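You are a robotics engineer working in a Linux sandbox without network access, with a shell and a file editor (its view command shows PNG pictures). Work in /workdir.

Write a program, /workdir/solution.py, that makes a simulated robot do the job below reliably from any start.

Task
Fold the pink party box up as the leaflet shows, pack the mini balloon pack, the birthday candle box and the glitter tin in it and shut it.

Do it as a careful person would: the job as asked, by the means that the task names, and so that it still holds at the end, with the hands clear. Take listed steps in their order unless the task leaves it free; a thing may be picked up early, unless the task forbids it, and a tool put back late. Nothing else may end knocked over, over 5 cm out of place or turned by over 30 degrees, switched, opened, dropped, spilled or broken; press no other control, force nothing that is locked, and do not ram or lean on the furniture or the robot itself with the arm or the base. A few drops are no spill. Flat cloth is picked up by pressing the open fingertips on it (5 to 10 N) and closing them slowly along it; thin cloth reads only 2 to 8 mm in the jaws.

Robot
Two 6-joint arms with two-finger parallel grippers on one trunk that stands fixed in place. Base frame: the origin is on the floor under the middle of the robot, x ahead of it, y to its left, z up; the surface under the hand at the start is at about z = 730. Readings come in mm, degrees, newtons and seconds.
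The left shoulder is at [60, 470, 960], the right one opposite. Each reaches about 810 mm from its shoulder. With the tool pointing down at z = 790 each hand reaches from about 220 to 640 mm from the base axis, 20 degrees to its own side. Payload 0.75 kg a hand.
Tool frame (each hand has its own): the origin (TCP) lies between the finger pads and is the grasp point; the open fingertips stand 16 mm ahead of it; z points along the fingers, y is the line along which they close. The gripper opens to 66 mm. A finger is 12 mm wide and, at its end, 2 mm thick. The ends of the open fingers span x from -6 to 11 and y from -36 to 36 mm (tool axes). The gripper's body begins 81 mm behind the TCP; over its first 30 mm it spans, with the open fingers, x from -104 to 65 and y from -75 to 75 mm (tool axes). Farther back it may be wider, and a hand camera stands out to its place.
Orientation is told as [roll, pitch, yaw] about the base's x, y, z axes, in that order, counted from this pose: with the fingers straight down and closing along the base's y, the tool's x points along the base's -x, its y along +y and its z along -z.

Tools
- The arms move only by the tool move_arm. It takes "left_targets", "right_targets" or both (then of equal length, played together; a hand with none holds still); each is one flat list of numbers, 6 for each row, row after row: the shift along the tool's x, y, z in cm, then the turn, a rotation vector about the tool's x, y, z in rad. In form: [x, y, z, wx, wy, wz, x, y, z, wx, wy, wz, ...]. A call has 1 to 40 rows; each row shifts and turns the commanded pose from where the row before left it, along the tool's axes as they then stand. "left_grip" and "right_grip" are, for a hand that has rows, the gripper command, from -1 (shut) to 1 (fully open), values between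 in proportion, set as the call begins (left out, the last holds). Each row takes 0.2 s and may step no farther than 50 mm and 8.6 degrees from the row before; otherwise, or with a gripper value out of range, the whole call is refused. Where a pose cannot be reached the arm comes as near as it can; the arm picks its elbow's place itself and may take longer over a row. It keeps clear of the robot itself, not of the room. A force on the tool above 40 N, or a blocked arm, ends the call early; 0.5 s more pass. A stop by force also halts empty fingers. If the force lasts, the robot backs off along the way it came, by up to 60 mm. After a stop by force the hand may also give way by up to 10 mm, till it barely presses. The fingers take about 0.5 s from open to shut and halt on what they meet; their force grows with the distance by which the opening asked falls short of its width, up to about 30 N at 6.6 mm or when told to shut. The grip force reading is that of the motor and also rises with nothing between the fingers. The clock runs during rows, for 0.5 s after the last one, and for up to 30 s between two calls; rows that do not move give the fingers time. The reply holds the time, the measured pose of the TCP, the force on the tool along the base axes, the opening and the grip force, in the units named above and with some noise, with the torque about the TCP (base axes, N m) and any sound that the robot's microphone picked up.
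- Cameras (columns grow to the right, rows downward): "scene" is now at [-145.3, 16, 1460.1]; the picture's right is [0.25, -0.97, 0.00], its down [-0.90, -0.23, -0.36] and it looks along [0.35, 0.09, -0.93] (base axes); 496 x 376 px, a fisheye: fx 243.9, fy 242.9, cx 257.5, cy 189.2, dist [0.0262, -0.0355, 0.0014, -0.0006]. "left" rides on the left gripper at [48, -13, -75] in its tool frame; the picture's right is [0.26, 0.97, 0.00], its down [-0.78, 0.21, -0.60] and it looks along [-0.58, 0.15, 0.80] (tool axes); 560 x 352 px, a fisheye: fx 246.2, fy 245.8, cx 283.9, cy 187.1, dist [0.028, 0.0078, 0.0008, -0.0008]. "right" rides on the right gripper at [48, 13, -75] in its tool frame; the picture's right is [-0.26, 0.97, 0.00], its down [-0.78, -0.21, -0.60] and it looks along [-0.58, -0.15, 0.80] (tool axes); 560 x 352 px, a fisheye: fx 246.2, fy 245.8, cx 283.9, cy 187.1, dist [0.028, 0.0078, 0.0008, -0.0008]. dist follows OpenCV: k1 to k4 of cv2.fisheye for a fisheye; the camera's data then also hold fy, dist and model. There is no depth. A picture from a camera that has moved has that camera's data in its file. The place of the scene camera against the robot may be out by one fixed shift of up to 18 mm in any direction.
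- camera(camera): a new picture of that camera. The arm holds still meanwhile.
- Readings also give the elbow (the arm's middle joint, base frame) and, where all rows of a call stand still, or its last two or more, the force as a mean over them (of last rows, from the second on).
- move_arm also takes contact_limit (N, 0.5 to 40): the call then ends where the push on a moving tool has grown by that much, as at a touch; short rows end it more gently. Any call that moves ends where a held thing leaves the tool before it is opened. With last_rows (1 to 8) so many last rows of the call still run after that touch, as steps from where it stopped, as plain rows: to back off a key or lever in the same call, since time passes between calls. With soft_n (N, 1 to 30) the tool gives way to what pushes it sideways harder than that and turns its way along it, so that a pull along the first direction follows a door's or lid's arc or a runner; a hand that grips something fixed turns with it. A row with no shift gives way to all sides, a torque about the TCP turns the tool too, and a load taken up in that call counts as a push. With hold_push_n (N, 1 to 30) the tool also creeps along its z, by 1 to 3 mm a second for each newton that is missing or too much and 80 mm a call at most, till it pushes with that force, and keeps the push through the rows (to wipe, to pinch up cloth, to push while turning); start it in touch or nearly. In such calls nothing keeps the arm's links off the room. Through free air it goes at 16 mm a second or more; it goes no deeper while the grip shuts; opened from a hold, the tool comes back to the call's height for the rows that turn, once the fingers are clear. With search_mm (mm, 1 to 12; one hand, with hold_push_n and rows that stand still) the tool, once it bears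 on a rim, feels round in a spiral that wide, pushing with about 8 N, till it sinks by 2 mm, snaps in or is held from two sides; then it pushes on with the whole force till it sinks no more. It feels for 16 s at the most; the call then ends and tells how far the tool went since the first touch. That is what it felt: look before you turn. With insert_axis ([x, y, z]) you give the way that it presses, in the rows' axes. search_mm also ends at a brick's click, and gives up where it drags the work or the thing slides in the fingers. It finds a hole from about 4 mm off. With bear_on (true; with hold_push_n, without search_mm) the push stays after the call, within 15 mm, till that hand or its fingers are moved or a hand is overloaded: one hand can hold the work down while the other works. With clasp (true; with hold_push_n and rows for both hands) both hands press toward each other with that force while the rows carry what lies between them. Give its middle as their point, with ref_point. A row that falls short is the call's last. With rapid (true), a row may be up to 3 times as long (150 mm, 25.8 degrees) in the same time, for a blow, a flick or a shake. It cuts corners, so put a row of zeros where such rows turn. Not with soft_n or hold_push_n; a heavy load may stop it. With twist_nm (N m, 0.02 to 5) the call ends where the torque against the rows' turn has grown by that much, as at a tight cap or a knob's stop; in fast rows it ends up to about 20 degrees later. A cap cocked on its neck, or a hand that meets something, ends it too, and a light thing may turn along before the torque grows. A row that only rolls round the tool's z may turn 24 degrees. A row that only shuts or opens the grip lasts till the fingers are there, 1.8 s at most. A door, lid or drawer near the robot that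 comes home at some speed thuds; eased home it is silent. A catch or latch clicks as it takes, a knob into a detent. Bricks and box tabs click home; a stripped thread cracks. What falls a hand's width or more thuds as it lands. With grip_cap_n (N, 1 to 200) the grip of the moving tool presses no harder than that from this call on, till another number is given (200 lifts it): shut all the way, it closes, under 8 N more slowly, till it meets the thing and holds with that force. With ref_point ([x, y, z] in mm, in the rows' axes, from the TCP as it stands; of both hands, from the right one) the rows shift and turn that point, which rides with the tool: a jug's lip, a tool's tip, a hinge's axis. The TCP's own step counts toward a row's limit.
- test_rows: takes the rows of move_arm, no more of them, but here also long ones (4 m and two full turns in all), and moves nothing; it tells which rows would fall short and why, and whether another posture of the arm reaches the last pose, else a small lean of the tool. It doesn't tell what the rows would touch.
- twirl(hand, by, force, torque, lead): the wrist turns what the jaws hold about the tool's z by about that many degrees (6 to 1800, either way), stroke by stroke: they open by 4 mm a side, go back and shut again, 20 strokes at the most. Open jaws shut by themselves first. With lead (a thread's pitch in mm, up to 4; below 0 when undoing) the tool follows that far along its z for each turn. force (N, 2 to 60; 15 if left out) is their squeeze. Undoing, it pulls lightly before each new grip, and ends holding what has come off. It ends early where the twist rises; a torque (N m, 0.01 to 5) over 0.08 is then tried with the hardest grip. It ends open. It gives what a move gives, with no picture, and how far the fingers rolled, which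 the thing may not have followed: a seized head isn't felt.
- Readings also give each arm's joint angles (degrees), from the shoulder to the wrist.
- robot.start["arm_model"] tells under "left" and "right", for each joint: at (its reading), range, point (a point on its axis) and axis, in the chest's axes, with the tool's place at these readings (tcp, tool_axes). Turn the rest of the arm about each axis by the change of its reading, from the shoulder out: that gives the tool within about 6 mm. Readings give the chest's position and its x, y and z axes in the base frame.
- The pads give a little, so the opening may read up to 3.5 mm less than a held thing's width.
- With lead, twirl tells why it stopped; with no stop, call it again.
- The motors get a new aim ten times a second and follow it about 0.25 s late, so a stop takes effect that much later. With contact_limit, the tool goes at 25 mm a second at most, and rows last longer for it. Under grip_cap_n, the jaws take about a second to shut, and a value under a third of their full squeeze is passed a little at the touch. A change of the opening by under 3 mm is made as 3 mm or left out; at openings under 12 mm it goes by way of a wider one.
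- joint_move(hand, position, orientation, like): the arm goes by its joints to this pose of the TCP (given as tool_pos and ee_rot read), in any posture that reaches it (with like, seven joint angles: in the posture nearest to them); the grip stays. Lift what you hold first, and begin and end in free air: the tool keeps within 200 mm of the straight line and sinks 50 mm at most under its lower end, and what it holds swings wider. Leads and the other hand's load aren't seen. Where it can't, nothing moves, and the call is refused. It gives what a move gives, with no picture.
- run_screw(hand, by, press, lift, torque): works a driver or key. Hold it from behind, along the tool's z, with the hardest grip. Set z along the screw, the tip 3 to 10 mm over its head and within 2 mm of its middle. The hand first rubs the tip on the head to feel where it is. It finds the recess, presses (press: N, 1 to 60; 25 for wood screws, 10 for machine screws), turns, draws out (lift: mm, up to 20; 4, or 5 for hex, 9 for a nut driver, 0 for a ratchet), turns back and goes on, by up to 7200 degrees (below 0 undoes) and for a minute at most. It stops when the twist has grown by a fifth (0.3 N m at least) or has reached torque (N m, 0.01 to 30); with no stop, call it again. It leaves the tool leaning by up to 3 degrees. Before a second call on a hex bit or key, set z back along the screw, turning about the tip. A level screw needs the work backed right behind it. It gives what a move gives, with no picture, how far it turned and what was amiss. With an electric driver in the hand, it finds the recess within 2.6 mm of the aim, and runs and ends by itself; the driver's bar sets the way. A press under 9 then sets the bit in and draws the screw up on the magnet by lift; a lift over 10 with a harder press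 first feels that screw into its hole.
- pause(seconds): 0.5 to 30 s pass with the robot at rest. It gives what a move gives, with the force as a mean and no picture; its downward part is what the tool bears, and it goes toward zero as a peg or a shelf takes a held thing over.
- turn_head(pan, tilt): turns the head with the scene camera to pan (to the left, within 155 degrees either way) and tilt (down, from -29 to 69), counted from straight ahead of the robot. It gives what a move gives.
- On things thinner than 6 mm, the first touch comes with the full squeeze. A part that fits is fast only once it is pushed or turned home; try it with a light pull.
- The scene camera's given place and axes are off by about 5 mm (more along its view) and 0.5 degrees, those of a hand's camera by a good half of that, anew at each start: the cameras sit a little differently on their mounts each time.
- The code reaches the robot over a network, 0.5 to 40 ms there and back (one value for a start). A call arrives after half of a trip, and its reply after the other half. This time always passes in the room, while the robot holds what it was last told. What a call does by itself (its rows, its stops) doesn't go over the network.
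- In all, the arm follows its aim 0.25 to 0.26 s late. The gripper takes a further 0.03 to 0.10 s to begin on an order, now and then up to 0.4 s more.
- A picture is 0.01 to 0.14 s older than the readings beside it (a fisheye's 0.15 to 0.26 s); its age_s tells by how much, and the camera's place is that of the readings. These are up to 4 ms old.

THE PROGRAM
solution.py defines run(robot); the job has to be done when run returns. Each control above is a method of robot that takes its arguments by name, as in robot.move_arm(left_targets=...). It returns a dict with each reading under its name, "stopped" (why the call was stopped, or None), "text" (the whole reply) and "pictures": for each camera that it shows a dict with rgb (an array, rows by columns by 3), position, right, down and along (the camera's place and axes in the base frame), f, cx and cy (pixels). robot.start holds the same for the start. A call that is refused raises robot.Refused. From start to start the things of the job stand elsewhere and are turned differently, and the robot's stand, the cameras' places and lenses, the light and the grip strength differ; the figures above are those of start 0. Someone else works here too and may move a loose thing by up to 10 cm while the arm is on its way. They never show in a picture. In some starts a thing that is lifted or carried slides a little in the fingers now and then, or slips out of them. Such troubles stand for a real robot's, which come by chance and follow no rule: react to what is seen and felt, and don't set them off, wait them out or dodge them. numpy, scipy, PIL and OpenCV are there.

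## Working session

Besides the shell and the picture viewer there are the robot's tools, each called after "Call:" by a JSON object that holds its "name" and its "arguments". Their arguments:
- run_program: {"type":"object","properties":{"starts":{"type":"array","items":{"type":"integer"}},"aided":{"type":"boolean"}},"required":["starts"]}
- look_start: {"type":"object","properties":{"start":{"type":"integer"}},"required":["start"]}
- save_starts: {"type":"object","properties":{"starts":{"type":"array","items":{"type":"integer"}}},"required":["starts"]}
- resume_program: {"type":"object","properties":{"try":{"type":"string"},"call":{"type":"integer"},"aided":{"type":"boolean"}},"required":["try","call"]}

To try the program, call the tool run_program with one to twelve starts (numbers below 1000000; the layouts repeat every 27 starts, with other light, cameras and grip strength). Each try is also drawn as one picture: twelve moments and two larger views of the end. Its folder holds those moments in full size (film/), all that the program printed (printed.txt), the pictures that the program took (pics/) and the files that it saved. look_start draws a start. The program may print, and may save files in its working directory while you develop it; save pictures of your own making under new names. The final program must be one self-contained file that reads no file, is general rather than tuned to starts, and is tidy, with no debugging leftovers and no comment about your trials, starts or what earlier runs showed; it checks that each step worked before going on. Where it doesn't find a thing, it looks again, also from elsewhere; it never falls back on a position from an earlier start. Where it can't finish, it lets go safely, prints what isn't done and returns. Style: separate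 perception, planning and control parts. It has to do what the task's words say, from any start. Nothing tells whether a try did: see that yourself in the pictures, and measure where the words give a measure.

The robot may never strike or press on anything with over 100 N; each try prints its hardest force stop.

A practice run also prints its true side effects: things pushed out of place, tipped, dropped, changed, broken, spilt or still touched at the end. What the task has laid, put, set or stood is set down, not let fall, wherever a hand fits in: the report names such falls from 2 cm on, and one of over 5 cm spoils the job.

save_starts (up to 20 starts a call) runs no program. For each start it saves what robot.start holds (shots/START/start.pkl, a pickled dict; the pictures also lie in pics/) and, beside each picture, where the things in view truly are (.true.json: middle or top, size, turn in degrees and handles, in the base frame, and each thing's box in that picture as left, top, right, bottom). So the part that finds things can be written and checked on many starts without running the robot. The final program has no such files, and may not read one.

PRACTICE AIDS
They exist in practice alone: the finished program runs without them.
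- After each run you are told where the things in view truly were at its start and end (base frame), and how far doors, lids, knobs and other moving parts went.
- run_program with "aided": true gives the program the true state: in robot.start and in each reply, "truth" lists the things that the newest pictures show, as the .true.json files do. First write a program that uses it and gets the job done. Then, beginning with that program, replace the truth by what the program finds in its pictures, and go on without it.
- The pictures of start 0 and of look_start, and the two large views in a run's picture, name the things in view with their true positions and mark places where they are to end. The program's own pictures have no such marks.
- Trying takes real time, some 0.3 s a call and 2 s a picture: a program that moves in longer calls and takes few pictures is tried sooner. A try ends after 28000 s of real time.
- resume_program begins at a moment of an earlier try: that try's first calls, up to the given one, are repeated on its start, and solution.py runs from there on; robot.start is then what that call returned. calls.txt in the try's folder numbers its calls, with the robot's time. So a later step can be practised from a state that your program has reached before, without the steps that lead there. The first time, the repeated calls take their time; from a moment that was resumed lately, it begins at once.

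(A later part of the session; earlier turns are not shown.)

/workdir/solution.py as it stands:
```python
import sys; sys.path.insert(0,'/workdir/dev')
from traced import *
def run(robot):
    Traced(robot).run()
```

View /workdir/runs/097_start149/film.png

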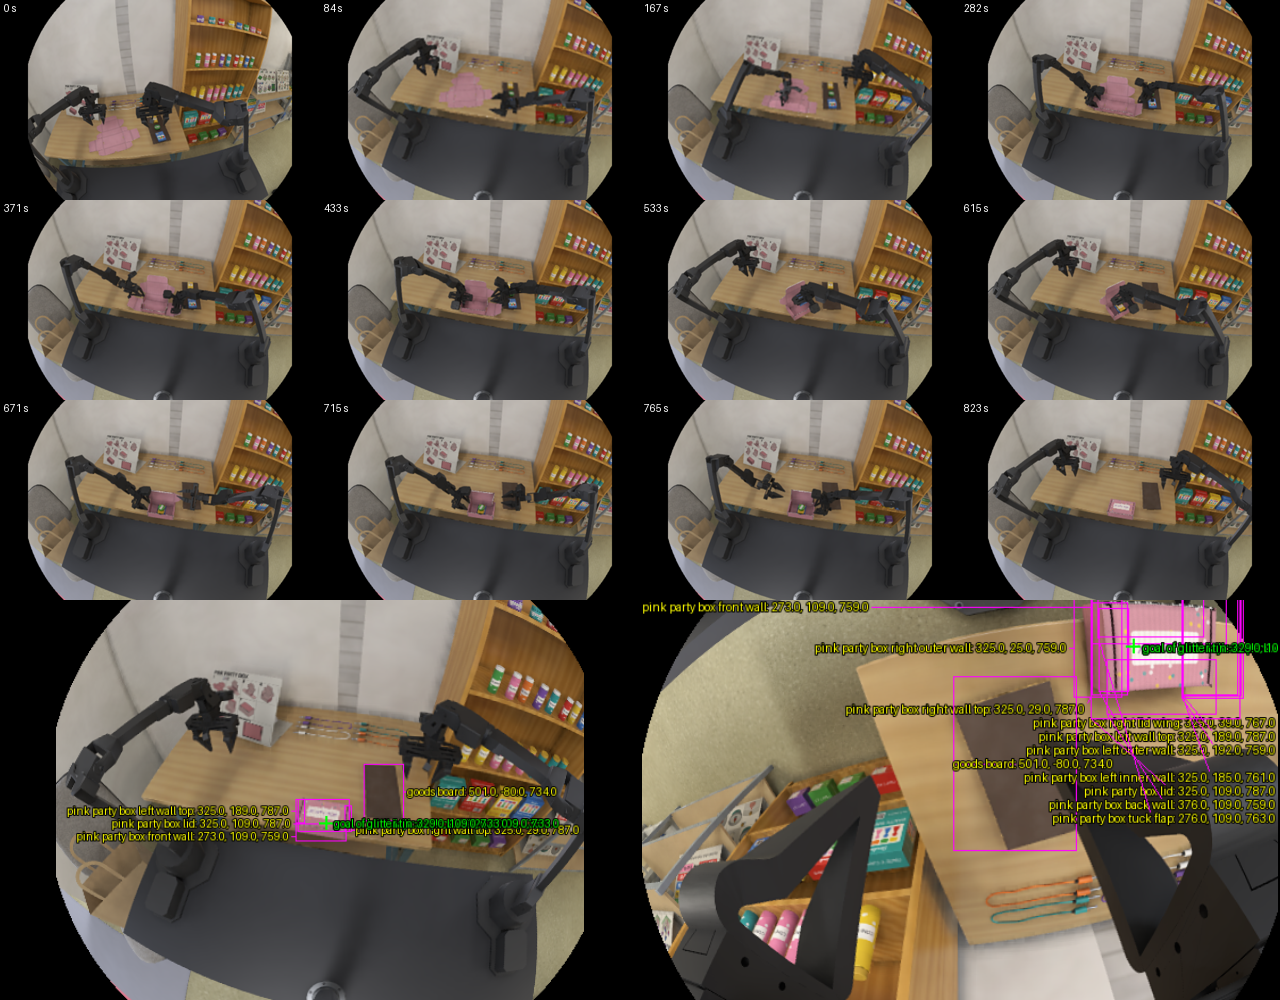

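```bash
cd /workdir && cat dev/build.py && python3 dev/build.py && wc -l final/solution.py && python3 -c "
import importlib.util,sys
s=importlib.util.spec_from_file_location('s','final/solution.py');m=importlib.util.module_from_spec(s);s.loader.exec_module(m);print(m.run)"; grep -nE "open\(|pickle|json|truth|imwrite|start [0-9]|trial|run [0-9]" final/solution.py
```

```text
"""build.py : src/*.py -> final/solution.py"""
import re,os
head='''"""Folds the party box as its leaflet shows, packs the three goods in it and shuts it.

The parts, in this order: geometry and models of the arm and the box; perception (the box and the goods in the
pictures); planning (free ways and hand poses); control (from hand poses to the robot's rows); the job's steps.
"""

'''
parts=[re.sub(r'(?m)^from \w+ import \*\n','',open('/workdir/src/%s.py'%n).read()).strip('\n') for n in 'geom kinematics box sight room plan control watch steps'.split()]
os.makedirs('/workdir/final',exist_ok=True); open('/workdir/final/solution.py','w').write(head+'\n\n\n'.join(parts)+'\n')
2027 final/solution.py
<function run at 0x7f3a7d8c67a0>
```

```bash
cd /workdir; ls src dev old
```

```text
dev:
__pycache__
base.py
build.py
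cal1.py
cal2.py
cal3.py
cal9.pkl
cam.py
clear.py
drawstat.py
dry.py
dry2.py
dry3.py
e17.py
e20.py
e21.py
e22.py
edit.py
exp.py
fit0.py
flat.py
full.py
geo.py
goodtruth.py
inject.py
job.py
kin.py
log.pkl
margins.py
opt.py
over.py
p1.py
p10.py
p11.py
p2.py
p3.py
p4.py
p5.py
p6.py
p7.py
p8.py
p9.py
packed.py
pics.py
prims.py
rect.py
replay.py
rig.py
rollstat.py
scenario.txt
sheet.py
sheet2.py
sum.sh
surveys.pkl
surveysets.py
surveytest.py
swingcheck.py
t1.py
t10.py
t11.py
t12.py
t14.py
t15.py
t16.py
t17.py
t18.py
t19.py
t2.py
t20.py
t21.py
t22.py
t23.py
t24.py
t25.py
t26.py
t27.py
t28.py
t29.py
t3.py
t4.py
t5.py
t6.py
t7.py
t8.py
t9.py
tips.py
traced.py
v1.py
v2.py
v3.py
walltest.py
work.pkl

old:
solution_086.py
solution_097.py
src_087
src_089
src_094
src_097
src_ctx10
src_ctx9

src:
__pycache__
box.py
control.py
geom.py
kinematics.py
plan.py
room.py
sight.py
steps.py
watch.py
```

```bash
cd /workdir && cp final/solution.py solution.py && sed -n 1,480p solution.py
```

```text
"""Folds the party box as its leaflet shows, packs the three goods in it and shuts it.

The parts, in this order: geometry and models of the arm and the box; perception (the box and the goods in the
pictures); planning (free ways and hand poses); control (from hand poses to the robot's rows); the job's steps.
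"""

from contextlib import contextmanager, suppress
from functools import partial

import cv2
import numpy as np
from scipy.optimize import least_squares
from scipy.spatial import cKDTree
from scipy.spatial.transform import Rotation

# ---------------------------------------------------------------------------
# Geometry. Lengths are in mm, angles in degrees, poses are 4 x 4 matrices.
# ---------------------------------------------------------------------------

X, Y, Z = np.eye(3)
FINGERS_DOWN = np.diag([-1.0, 1.0, -1.0])


class Trouble(Exception):
    """A step did not work out."""


def unit(v):
    v = np.asarray(v, float)
    return v / (np.linalg.norm(v, axis=-1, keepdims=True) + 1e-12)


def turn(axis, angle):
    x, y, z = unit(axis)
    k = np.array([[0, -z, y], [z, 0, -x], [-y, x, 0]])
    a = np.radians(angle)
    return np.eye(3) + np.sin(a) * k + (1 - np.cos(a)) * k @ k


def from_rotvec(v):
    return turn(v, np.linalg.norm(v))


def to_rotvec(r):
    return np.degrees(cv2.Rodrigues(np.ascontiguousarray(r))[0].ravel())


def pose(position=(0, 0, 0), rotation=None):
    t = np.eye(4)
    t[:3, 3] = position
    if rotation is not None:
        t[:3, :3] = rotation
    return t


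def inverse(t):
    return pose(-t[:3, :3].T @ t[:3, 3], t[:3, :3].T)


def apply(t, points):
    return np.asarray(points, float) @ t[:3, :3].T + t[:3, 3]


def hinge(point, axis, angle):
    r = turn(axis, angle)
    return pose(np.asarray(point, float) - r @ point, r)


def raised(hand, height):
    return pose(height * Z) @ hand


def backed(hand, distance):
    return hand @ pose(-distance * Z)


def blend(a, b, f):
    r = a[:3, :3] @ from_rotvec(f * to_rotvec(a[:3, :3].T @ b[:3, :3]))
    return pose(a[:3, 3] + f * (b[:3, 3] - a[:3, 3]), r)


def gap_between(a, b):
    """Distance and angle between two poses."""
    return (np.linalg.norm(a[:3, 3] - b[:3, 3]),
            np.linalg.norm(to_rotvec(a[:3, :3].T @ b[:3, :3])))


def from_rpy(rpy):
    return Rotation.from_euler("xyz", rpy, degrees=True).as_matrix() @ FINGERS_DOWN


def to_rpy(r):
    return Rotation.from_matrix(r @ FINGERS_DOWN).as_euler("xyz", degrees=True)


def wrap(angle, period=360.0):
    return (angle + period / 2) % period - period / 2


# ---------------------------------------------------------------------------
# Arm model
# ---------------------------------------------------------------------------

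JOINTS = [0, 1, 3, 4, 5, 6]
LINK_MASS = (0.8, 0.32, 0.41, 0.12, 0.75)


class Chain:
    """The joints of one arm as the motors know them."""

    def __init__(self, start, side):
        model = start["arm_model"][side]
        chest = np.array(start["chest position"], float) * Z
        self.home = np.array(model["at"], float)[JOINTS]
        self.limits = np.array(model["range"], float)[JOINTS]
        self.points = np.array(model["point"], float)[JOINTS] + chest
        self.axes = unit(np.array(model["axis"], float)[JOINTS])
        axes = Rotation.from_matrix(np.array(model["tool_axes"]).T).as_matrix()
        self.tool = pose(np.array(model["tcp"]) + chest, axes)
        self.cross = np.array([np.cross(np.eye(3), a) for a in self.axes])
        self.cross2 = self.cross @ self.cross

    def links(self, q):
        """Tool pose, joint points and joint axes."""
        a = np.radians(q - self.home)[:, None, None]
        turns = np.eye(3) + np.sin(a) * self.cross + (1 - np.cos(a)) * self.cross2
        r, t = np.eye(3), np.zeros(3)
        points, axes = np.empty((6, 3)), np.empty((6, 3))
        for i in range(6):
            points[i], axes[i] = r @ self.points[i] + t, r @ self.axes[i]
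            r = r @ turns[i]
            t = points[i] - r @ self.points[i]
        return pose(t, r) @ self.tool, points, axes

    def forward(self, q):
        return self.links(q)[0]

    def solve(self, target, q):
        """Joint angles near q for a tool pose, or None."""
        q = np.array(q, float)
        for _ in range(30):
            tool, points, axes = self.links(q)
            shift = target[:3, 3] - tool[:3, 3]
            spin = to_rotvec(target[:3, :3] @ tool[:3, :3].T)
            if np.abs(shift).max() < 0.01 and np.abs(spin).max() < 0.005:
                return q
            jacobian = np.vstack([np.radians(np.cross(axes, tool[:3, 3] - points).T), axes.T])
            step = np.linalg.solve(jacobian.T @ jacobian + 1e-6 * np.eye(6), jacobian.T @ np.r_[shift, spin])
            q += step * min(1.0, 25.0 / np.abs(step).max())
        return None

    def posture(self, target):
        """Joint angles for a tool pose with the elbow up and the wrist bent forward, or None."""
        wrist = apply(target, apply(inverse(self.tool), self.points[4])) - self.points[1]
        swing = np.degrees(np.arctan2(wrist[1], wrist[0])) * self.axes[0, 2]
        home = self.points[4] - self.points[1]
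        q = self.home.copy()
        q[0] += swing - np.degrees(np.arctan2(home[1], home[0])) * self.axes[0, 2]
        q[1:5] = 30, 90, 0, 60
        q[5] += wrap(to_rotvec(self.forward(q)[:3, :3].T @ target[:3, :3])[2])
        q = self.solve(target, q)
        if q is None:
            return None
        if wrap(q[4]) < 0:
            q[3:] = q[3] + 180, -q[4], q[5] + 180
        return wrap(q)

    def within(self, q, margin=1.0):
        return bool((q > self.limits[:, 0] + margin).all() and (q < self.limits[:, 1] - margin).all())

    def load(self, q, force=(0, 0, 0), point=(0, 0, 0)):
        """Torque about each joint (N m) of the arm's weight and of a force on a point of the tool."""
        tool, p, axes = self.links(q)
        centres = [(p[1] + p[2]) / 2, (p[2] + p[3]) / 2, (p[3] + p[4]) / 2,
                   p[4] + 45 * tool[:3, 2], apply(tool, [-10, 0, -100])]
        torque = (np.cross(apply(tool, point) - p, force) * axes).sum(1)
        for link, (mass, centre) in enumerate(zip(LINK_MASS, centres), 1):
            lever = centre - p[:link + 1]
            torque[:link + 1] += 9.81 * mass * (lever[:, 0] * axes[:link + 1, 1] - lever[:, 1] * axes[:link + 1, 0])
        return torque / 1000


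# ---------------------------------------------------------------------------
# The box. Its frame lies on the table under the middle of the floor, with x
# towards the lid. Outlines and creases are those of the flat blank.
# ---------------------------------------------------------------------------

TABLE = 730.0
CARD = 3.0
LEFT, RIGHT = 1, -1
SIDE_NAME = {LEFT: "left", RIGHT: "right"}


class Panel:
    """A piece of card. `crease` is a point of its crease, `out` points from there across the panel."""

    def __init__(self, parent, crease, out, outline):
        self.parent = parent
        self.crease = np.array([*crease, CARD / 2])
        self.out = np.array([*out, 0.0])
        self.axis = np.cross(self.out, Z)
        self.outline = np.array(outline, float)
        self.length = ((self.outline - self.crease[:2]) @ self.out[:2]).max()
        low, high = self.outline.min(0), self.outline.max(0)
        xs, ys = (np.linspace(a, b, int((b - a) / 6) + 2) for a, b in zip(low, high))
        grid = np.array([(x, y, CARD / 2) for x in xs for y in ys])
        self.grid = grid[self.covers(grid, -1.5)]

    def covers(self, points, margin=0.0):
        """Which points of the flat blank's plane lie on this panel."""
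        contour = self.outline.astype(np.float32)
        return np.array([cv2.pointPolygonTest(contour, (float(x), float(y)), True) > margin for x, y in points[:, :2]])


def both_halves(half):
    return half + [(x, -y) for x, y in reversed(half) if y]


def cut_panels():
    panels = {
        "floor": Panel(None, (0, 0), (1, 0), both_halves([(-51.5, 83.3), (51.5, 83.3)])),
        "front wall": Panel("floor", (-51.5, 0), (-1, 0), both_halves(
            [(-98, 0), (-101, 7), (-107.3, 10), (-107.3, 80), (-51.5, 80)])),
        "back wall": Panel("floor", (51.5, 0), (1, 0), both_halves([(51.5, 80), (106.4, 80)])),
        "lid": Panel("back wall", (106.4, 0), (1, 0), both_halves([(106.4, 72), (206.2, 72)])),
        "tuck flap": Panel("lid", (206.2, 0), (1, 0), both_halves(
            [(206.2, 67.7), (235, 67.7), (243, 66), (249.4, 61.8), (253.7, 55.3), (255.2, 47.7)])),
    }
    ear = [(54.5, 80), (54.5, 127.7), (89.5, 127.7), (104.5, 100), (104.5, 80)]
    wing = [(107.5, 72), (112.5, 85), (122.7, 98.5), (135, 108.2), (152, 118.3), (184, 118.3), (199, 72)]
    for m, side in SIDE_NAME.items():
        for name, parent, y, outline in (
                ("front ear", "front wall", 80, [(-x, y) for x, y in ear]),
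                ("back ear", "back wall", 80, ear),
                ("outer wall", "floor", 83.3, [(-53, 83.3), (-53, 138.3), (53, 138.3), (53, 83.3)]),
                ("wall top", side + " outer wall", 138.3, [(-49.3, 138.3), (-49.3, 145), (49.3, 145), (49.3, 138.3)]),
                ("inner wall", side + " wall top", 145, [(-49.3, 145), (-46.3, 197), (46.3, 197), (49.3, 145)]),
                ("lid wing", "lid", 72, wing)):
            panels[f"{side} {name}"] = Panel(parent, (0, m * y), (0, m), [(x, m * y) for x, y in outline])
        panels[side + " wall top"].length += panels[side + " inner wall"].length
    return panels


PANELS = cut_panels()


class Box:
    """Where the box stands and how far each crease is folded."""

    def __init__(self, x, y, yaw, angles=None, tilt=np.eye(4)):
        self.place = np.array([x, y, yaw], float)
        self.tilt = tilt
        self.angles = {name: 0.0 for name in PANELS if name != "floor"}
        self.angles.update(angles or {})

    @property
    def frame(self):
        return pose([*self.place[:2], TABLE], turn(Z, self.place[2])) @ self.tilt

    def folded(self, changes):
        return Box(*self.place, {**self.angles, **changes}, self.tilt)

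    def frames(self):
        """For each panel, the pose that takes points of the flat blank to the room."""
        frames = {"floor": self.frame}
        for name, angle in self.angles.items():
            panel = PANELS[name]
            frames[name] = frames[panel.parent] @ hinge(panel.crease, panel.axis, angle)
        return frames


# The goods in the order of packing: length, width and height.
GOODS = {"balloon pack": (72.0, 56.0, 16.0), "candle box": (68.0, 40.0, 16.0), "glitter tin": (44.0, 44.0, 17.0)}


# ---------------------------------------------------------------------------
# Perception: pictures
# ---------------------------------------------------------------------------


class View:
    """A picture, sorted into pink card, plain background and what is too dark to tell."""

    def __init__(self, picture, carrier, state):
        self.carrier, self.state = carrier, state
        self.focal = np.array([picture["f"], picture["fy"]])
        self.centre = np.array([picture["cx"], picture["cy"]])
        self.bend = np.r_[picture["dist"][::-1], 1.0]
        self.rgb = cv2.GaussianBlur(picture["rgb"].astype(np.float32), (0, 0), 0.7)
        red, green, blue = self.rgb.transpose(2, 0, 1)
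        total = red + green + blue + 30
        self.magenta = (red + blue) / 2 - green
        self.card = (self.magenta > np.maximum(0.036 * total, 9)) & (np.abs(red - blue - 0.1 * total) < 0.14 * total)
        self.ground = (self.magenta < 0.018 * total) & ((total > 330) | (red - blue > 0.09 * total)) & (total > 150)

    def camera(self, errors=None):
        return self.carrier.camera_at(self.state, errors)

    def pixels(self, points):
        """Where points that are given in the camera's axes show."""
        radius = np.hypot(points[..., 0], points[..., 1]) + 1e-9
        angle = np.arctan2(radius, points[..., 2])
        bent = angle * np.polyval(self.bend, np.minimum(angle, 1.35) ** 2)
        return self.centre + self.focal * points[..., :2] * (bent / radius)[..., None]

    def project(self, points):
        return self.pixels(apply(inverse(self.camera()), points))

    def slopes(self, points, camera):
        """The pixels of points in the room, and how they move with each millimetre along x, y and z."""
        near = self.pixels(apply(inverse(camera), points + np.vstack([np.zeros(3), 0.1 * np.eye(3)])[:, None]))
        return near[0], 10 * (near[1:] - near[0]).transpose(1, 2, 0)

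    def from_above(self, centre, reach, step, height):
        """Pixel maps of a level square round a centre: rows run along x, columns along y."""
        ticks = np.arange(-reach, reach + step / 2, step)
        grid = np.stack(np.broadcast_arrays(centre[0] + ticks[:, None], centre[1] + ticks, height), -1)
        return self.project(grid).astype(np.float32)


def sample(image, pixels, smooth=False):
    return cv2.remap(image.astype(np.float32), pixels.astype(np.float32), None,
                     cv2.INTER_LINEAR if smooth else cv2.INTER_NEAREST)


def crossings(pixels, normals, reach, level, inside, outside):
    """How far along each normal the picture passes from inside to outside; NaN where it does not."""
    steps = np.arange(-reach - 4, reach + 4.1, 0.5)
    rays = pixels[:, None] + normals[:, None] * steps[:, None]
    level, inside, outside = sample(level, rays, True), sample(inside, rays), sample(outside, rays)
    fall = level[:, 6:-10] - level[:, 10:-6]
    valid = inside[:, :-16] * inside[:, 4:-12] * outside[:, 12:-4] * outside[:, 16:]
    rows, best = np.arange(len(pixels)), (fall * valid * np.exp(-(steps[8:-8] / reach) ** 2)).argmax(1)
    around = np.clip(best[:, None] + np.arange(-3, 4), 0, fall.shape[1] - 1)
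    weights = np.maximum(fall[rows[:, None], around] - 0.4 * fall[rows, best][:, None], 1e-6)
    found = (weights * steps[8:-8][around]).sum(1) / weights.sum(1)
    return np.where((valid[rows, best] > 0) & (fall[rows, best] > 0) & (np.abs(found) < reach - 0.5), found, np.nan)


# ---------------------------------------------------------------------------
# Perception: the box's model fitted to its outline in the pictures
# ---------------------------------------------------------------------------

NAMES = list(PANELS)
CREASES = NAMES[1:]


def rim(outline, spacing):
    """Points along a closed outline, and the outward normals there."""
    points, normals = [], []
    sense = np.sign(cv2.contourArea(outline.astype(np.float32), True))
    for a, b in zip(outline, np.roll(outline, -1, 0)):
        count = int(np.linalg.norm(b - a) / spacing + 1)
        points += [a + (b - a) * (i + 0.5) / count for i in range(count)]
        normals += [sense * unit([b[1] - a[1], a[0] - b[0]])] * count
    return np.pad(points, ((0, 0), (0, 1))), np.pad(normals, ((0, 0), (0, 1)))


def carried_by(name):
    return [name] + (carried_by(PANELS[name].parent) if PANELS[name].parent else [])


RIMS = [rim(PANELS[name].outline, 4.0) for name in NAMES]
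RIM_PANEL = np.concatenate([[i] * len(points) for i, (points, _) in enumerate(RIMS)])
RIM_POINTS, RIM_NORMALS = (np.vstack(part) for part in zip(*RIMS))
CARRIES = np.array([[crease in carried_by(name) for crease in CREASES] for name in NAMES])


def rim_in_room(box, eye):
    """Rim points on those faces of the panels that are turned to the eye, their normals, and the faces' slant."""
    frames = np.array(list(box.frames().values()))[RIM_PANEL]
    points = np.einsum("nij,nj->ni", frames[:, :3, :3], RIM_POINTS) + frames[:, :3, 3]
    facing = (unit(eye - points) * frames[:, :3, 2]).sum(1)
    points += frames[:, :3, 2] * CARD * (facing > 0)[:, None]
    return points, np.einsum("nij,nj->ni", frames[:, :3, :3], RIM_NORMALS), frames[:, :3, 2], np.abs(facing)


def silhouette(view, pixels):
    mask = np.zeros(view.card.shape, np.uint8)
    for outline in np.split(np.round(16 * pixels).astype(np.int32), np.flatnonzero(np.diff(RIM_PANEL)) + 1):
        cv2.fillPoly(mask, [outline], 1, shift=4)
    return mask


def shadow(view, box):
    """The pixels that the box would cover."""
    camera = view.camera()
    return silhouette(view, view.pixels(apply(inverse(camera), rim_in_room(box, camera[:3, 3])[0])))


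def outline_misfit(view, box, reach):
    """For points of the box's outline: their panel, their place, the slope of the misfit there and the misfit (px)."""
    camera = view.camera()
    points, outward, upward, facing = rim_in_room(box, camera[:3, 3])
    pixels, slopes = view.slopes(points, camera)
    along = unit(np.einsum("nij,nj->ni", slopes, np.cross(upward, outward)))
    normals = along[:, ::-1] * [1, -1]
    normals *= np.sign(np.einsum("ni,nij,nj->n", normals, slopes, outward))[:, None]
    across = pixels[:, None] + normals[:, None] * np.array([-4, -2, 2, 3.5, 5])[:, None]
    covered = sample(silhouette(view, pixels), across)
    keep = np.flatnonzero(covered[:, :2].all(1) & ~covered[:, 2:].any(1) & (facing > 0.08))
    found = crossings(pixels[keep], normals[keep], reach, view.magenta, view.card, view.ground) if len(keep) else keep
    keep, found = keep[np.isfinite(found)], found[np.isfinite(found)]
    return RIM_PANEL[keep], points[keep], np.einsum("ni,nij->nj", normals[keep], slopes[keep]), found


def box_slopes(box, panels, points, slopes):
    """How the misfit changes with x, y, yaw, height, roll, pitch and each crease."""
    frames = box.frames()
    floor = frames["floor"]
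    axes = np.array([Z, floor[:3, 0], floor[:3, 1]] + [frames[name][:3, :3] @ PANELS[name].axis for name in CREASES])
    pivots = np.array([[*box.place[:2], TABLE], floor[:3, 3], floor[:3, 3]]
                      + [apply(frames[name], PANELS[name].crease) for name in CREASES])
    turns = np.radians(np.cross(points, slopes) @ axes.T - slopes @ np.cross(axes, pivots).T)
    folds = turns[:, 3:] * CARRIES[panels]
    return np.column_stack([slopes[:, :2], turns[:, 0], slopes @ floor[:3, 2], turns[:, 1:3], folds])


def camera_slopes(view, points, slopes):
    """How the misfit changes with the errors of what carries the camera."""
    errors, back = view.carrier.errors, inverse(view.camera())
    moves = np.array([view.camera(errors + 0.01 * step) @ back for step in np.eye(len(errors))])
    spins = moves[:, [2, 0, 1], [1, 2, 0]]
    return -100 * (np.cross(points, slopes) @ spins.T + slopes @ moves[:, :3, 3].T)


def changed(box, step):
    angles = {name: box.angles[name] + change for name, change in zip(CREASES, step[6:])}
    return Box(*(box.place + step[:3]), angles, box.tilt @ pose(step[3] * Z, from_rotvec([*step[4:6], 0])))


def fit_outline(views, box, doubt, reaches, carriers=()):
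    """The box fitted to the pictures; the errors of the carriers are fitted along with it."""
    first = np.cumsum([len(doubt)] + [len(carrier.errors) for carrier in carriers])
    prior = np.concatenate([doubt] + [carrier.doubt for carrier in carriers]) ** -2.0
    offset = np.concatenate([np.zeros(len(doubt))] + [carrier.errors for carrier in carriers])
    for reach in reaches:
        rows, misfits, noises = [], [], []
        for view in views:
            near = max(3.0, reach * view.carrier.closeness)
            panels, points, slopes, misfit = outline_misfit(view, box, near)
            block = np.zeros((len(misfit), len(prior)))
            block[:, :len(doubt)] = box_slopes(box, panels, points, slopes)
            if view.carrier in carriers:
                i = carriers.index(view.carrier)
                block[:, first[i]:first[i + 1]] = camera_slopes(view, points, slopes)
            rows.append(block)
            misfits.append(misfit)
            noises.append(np.hypot(0.1 * near, 0.5 * np.linalg.norm(slopes, axis=1)))
        noise = np.concatenate(noises)
        rows, misfit, step = np.vstack(rows) / noise[:, None], np.concatenate(misfits) / noise, np.zeros(len(prior))
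        for bound in (6, 4, 3, 2, 2, 2):
            weighted = rows.T * (0.15 / (1 + ((misfit - rows @ step) / bound) ** 2) ** 2)
            step = np.linalg.solve(weighted @ rows + np.diag(prior), weighted @ misfit - prior * offset)
        offset += step
        box = changed(box, step[:len(doubt)])
        for carrier, a, b in zip(carriers, first, first[1:]):
            carrier.errors = offset[a:b].copy()
    return box


def doubt_of(box, place, lift=0.0, loose=()):
    """How far the box may be from where it is thought to be, in the order of `changed`."""
    def give(name):
        lying = not lift and all(abs(box.angles[crease]) < 4 for crease in carried_by(name)[:-1])
        return 12 if name in loose else 0.05 if lying else 1.5
    return np.array([place, place, place / 2, lift, lift / 2, lift / 2] + [give(name) for name in CREASES]) + 0.01


def search_table(view, box, reach, yaws):
    """Where within reach the box matches the pink in a picture best."""
    step, size = 4.0, 320
    evidence = view.card.astype(np.float32) - view.ground
    around = sample(evidence, view.from_above(box.place, size + reach, step, TABLE), True)
    inner, best = view.from_above(box.place, size, step, TABLE), (-np.inf, None)
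    for yaw in yaws:
        shape = sample(shadow(view, Box(*(box.place + yaw * Z), box.angles, box.tilt)), inner, True)
        _, score, _, (column, row) = cv2.minMaxLoc(cv2.matchTemplate(around, shape, cv2.TM_CCORR))
        if score > best[0]:
            best = score, box.place + [row * step - reach, column * step - reach, yaw]
```

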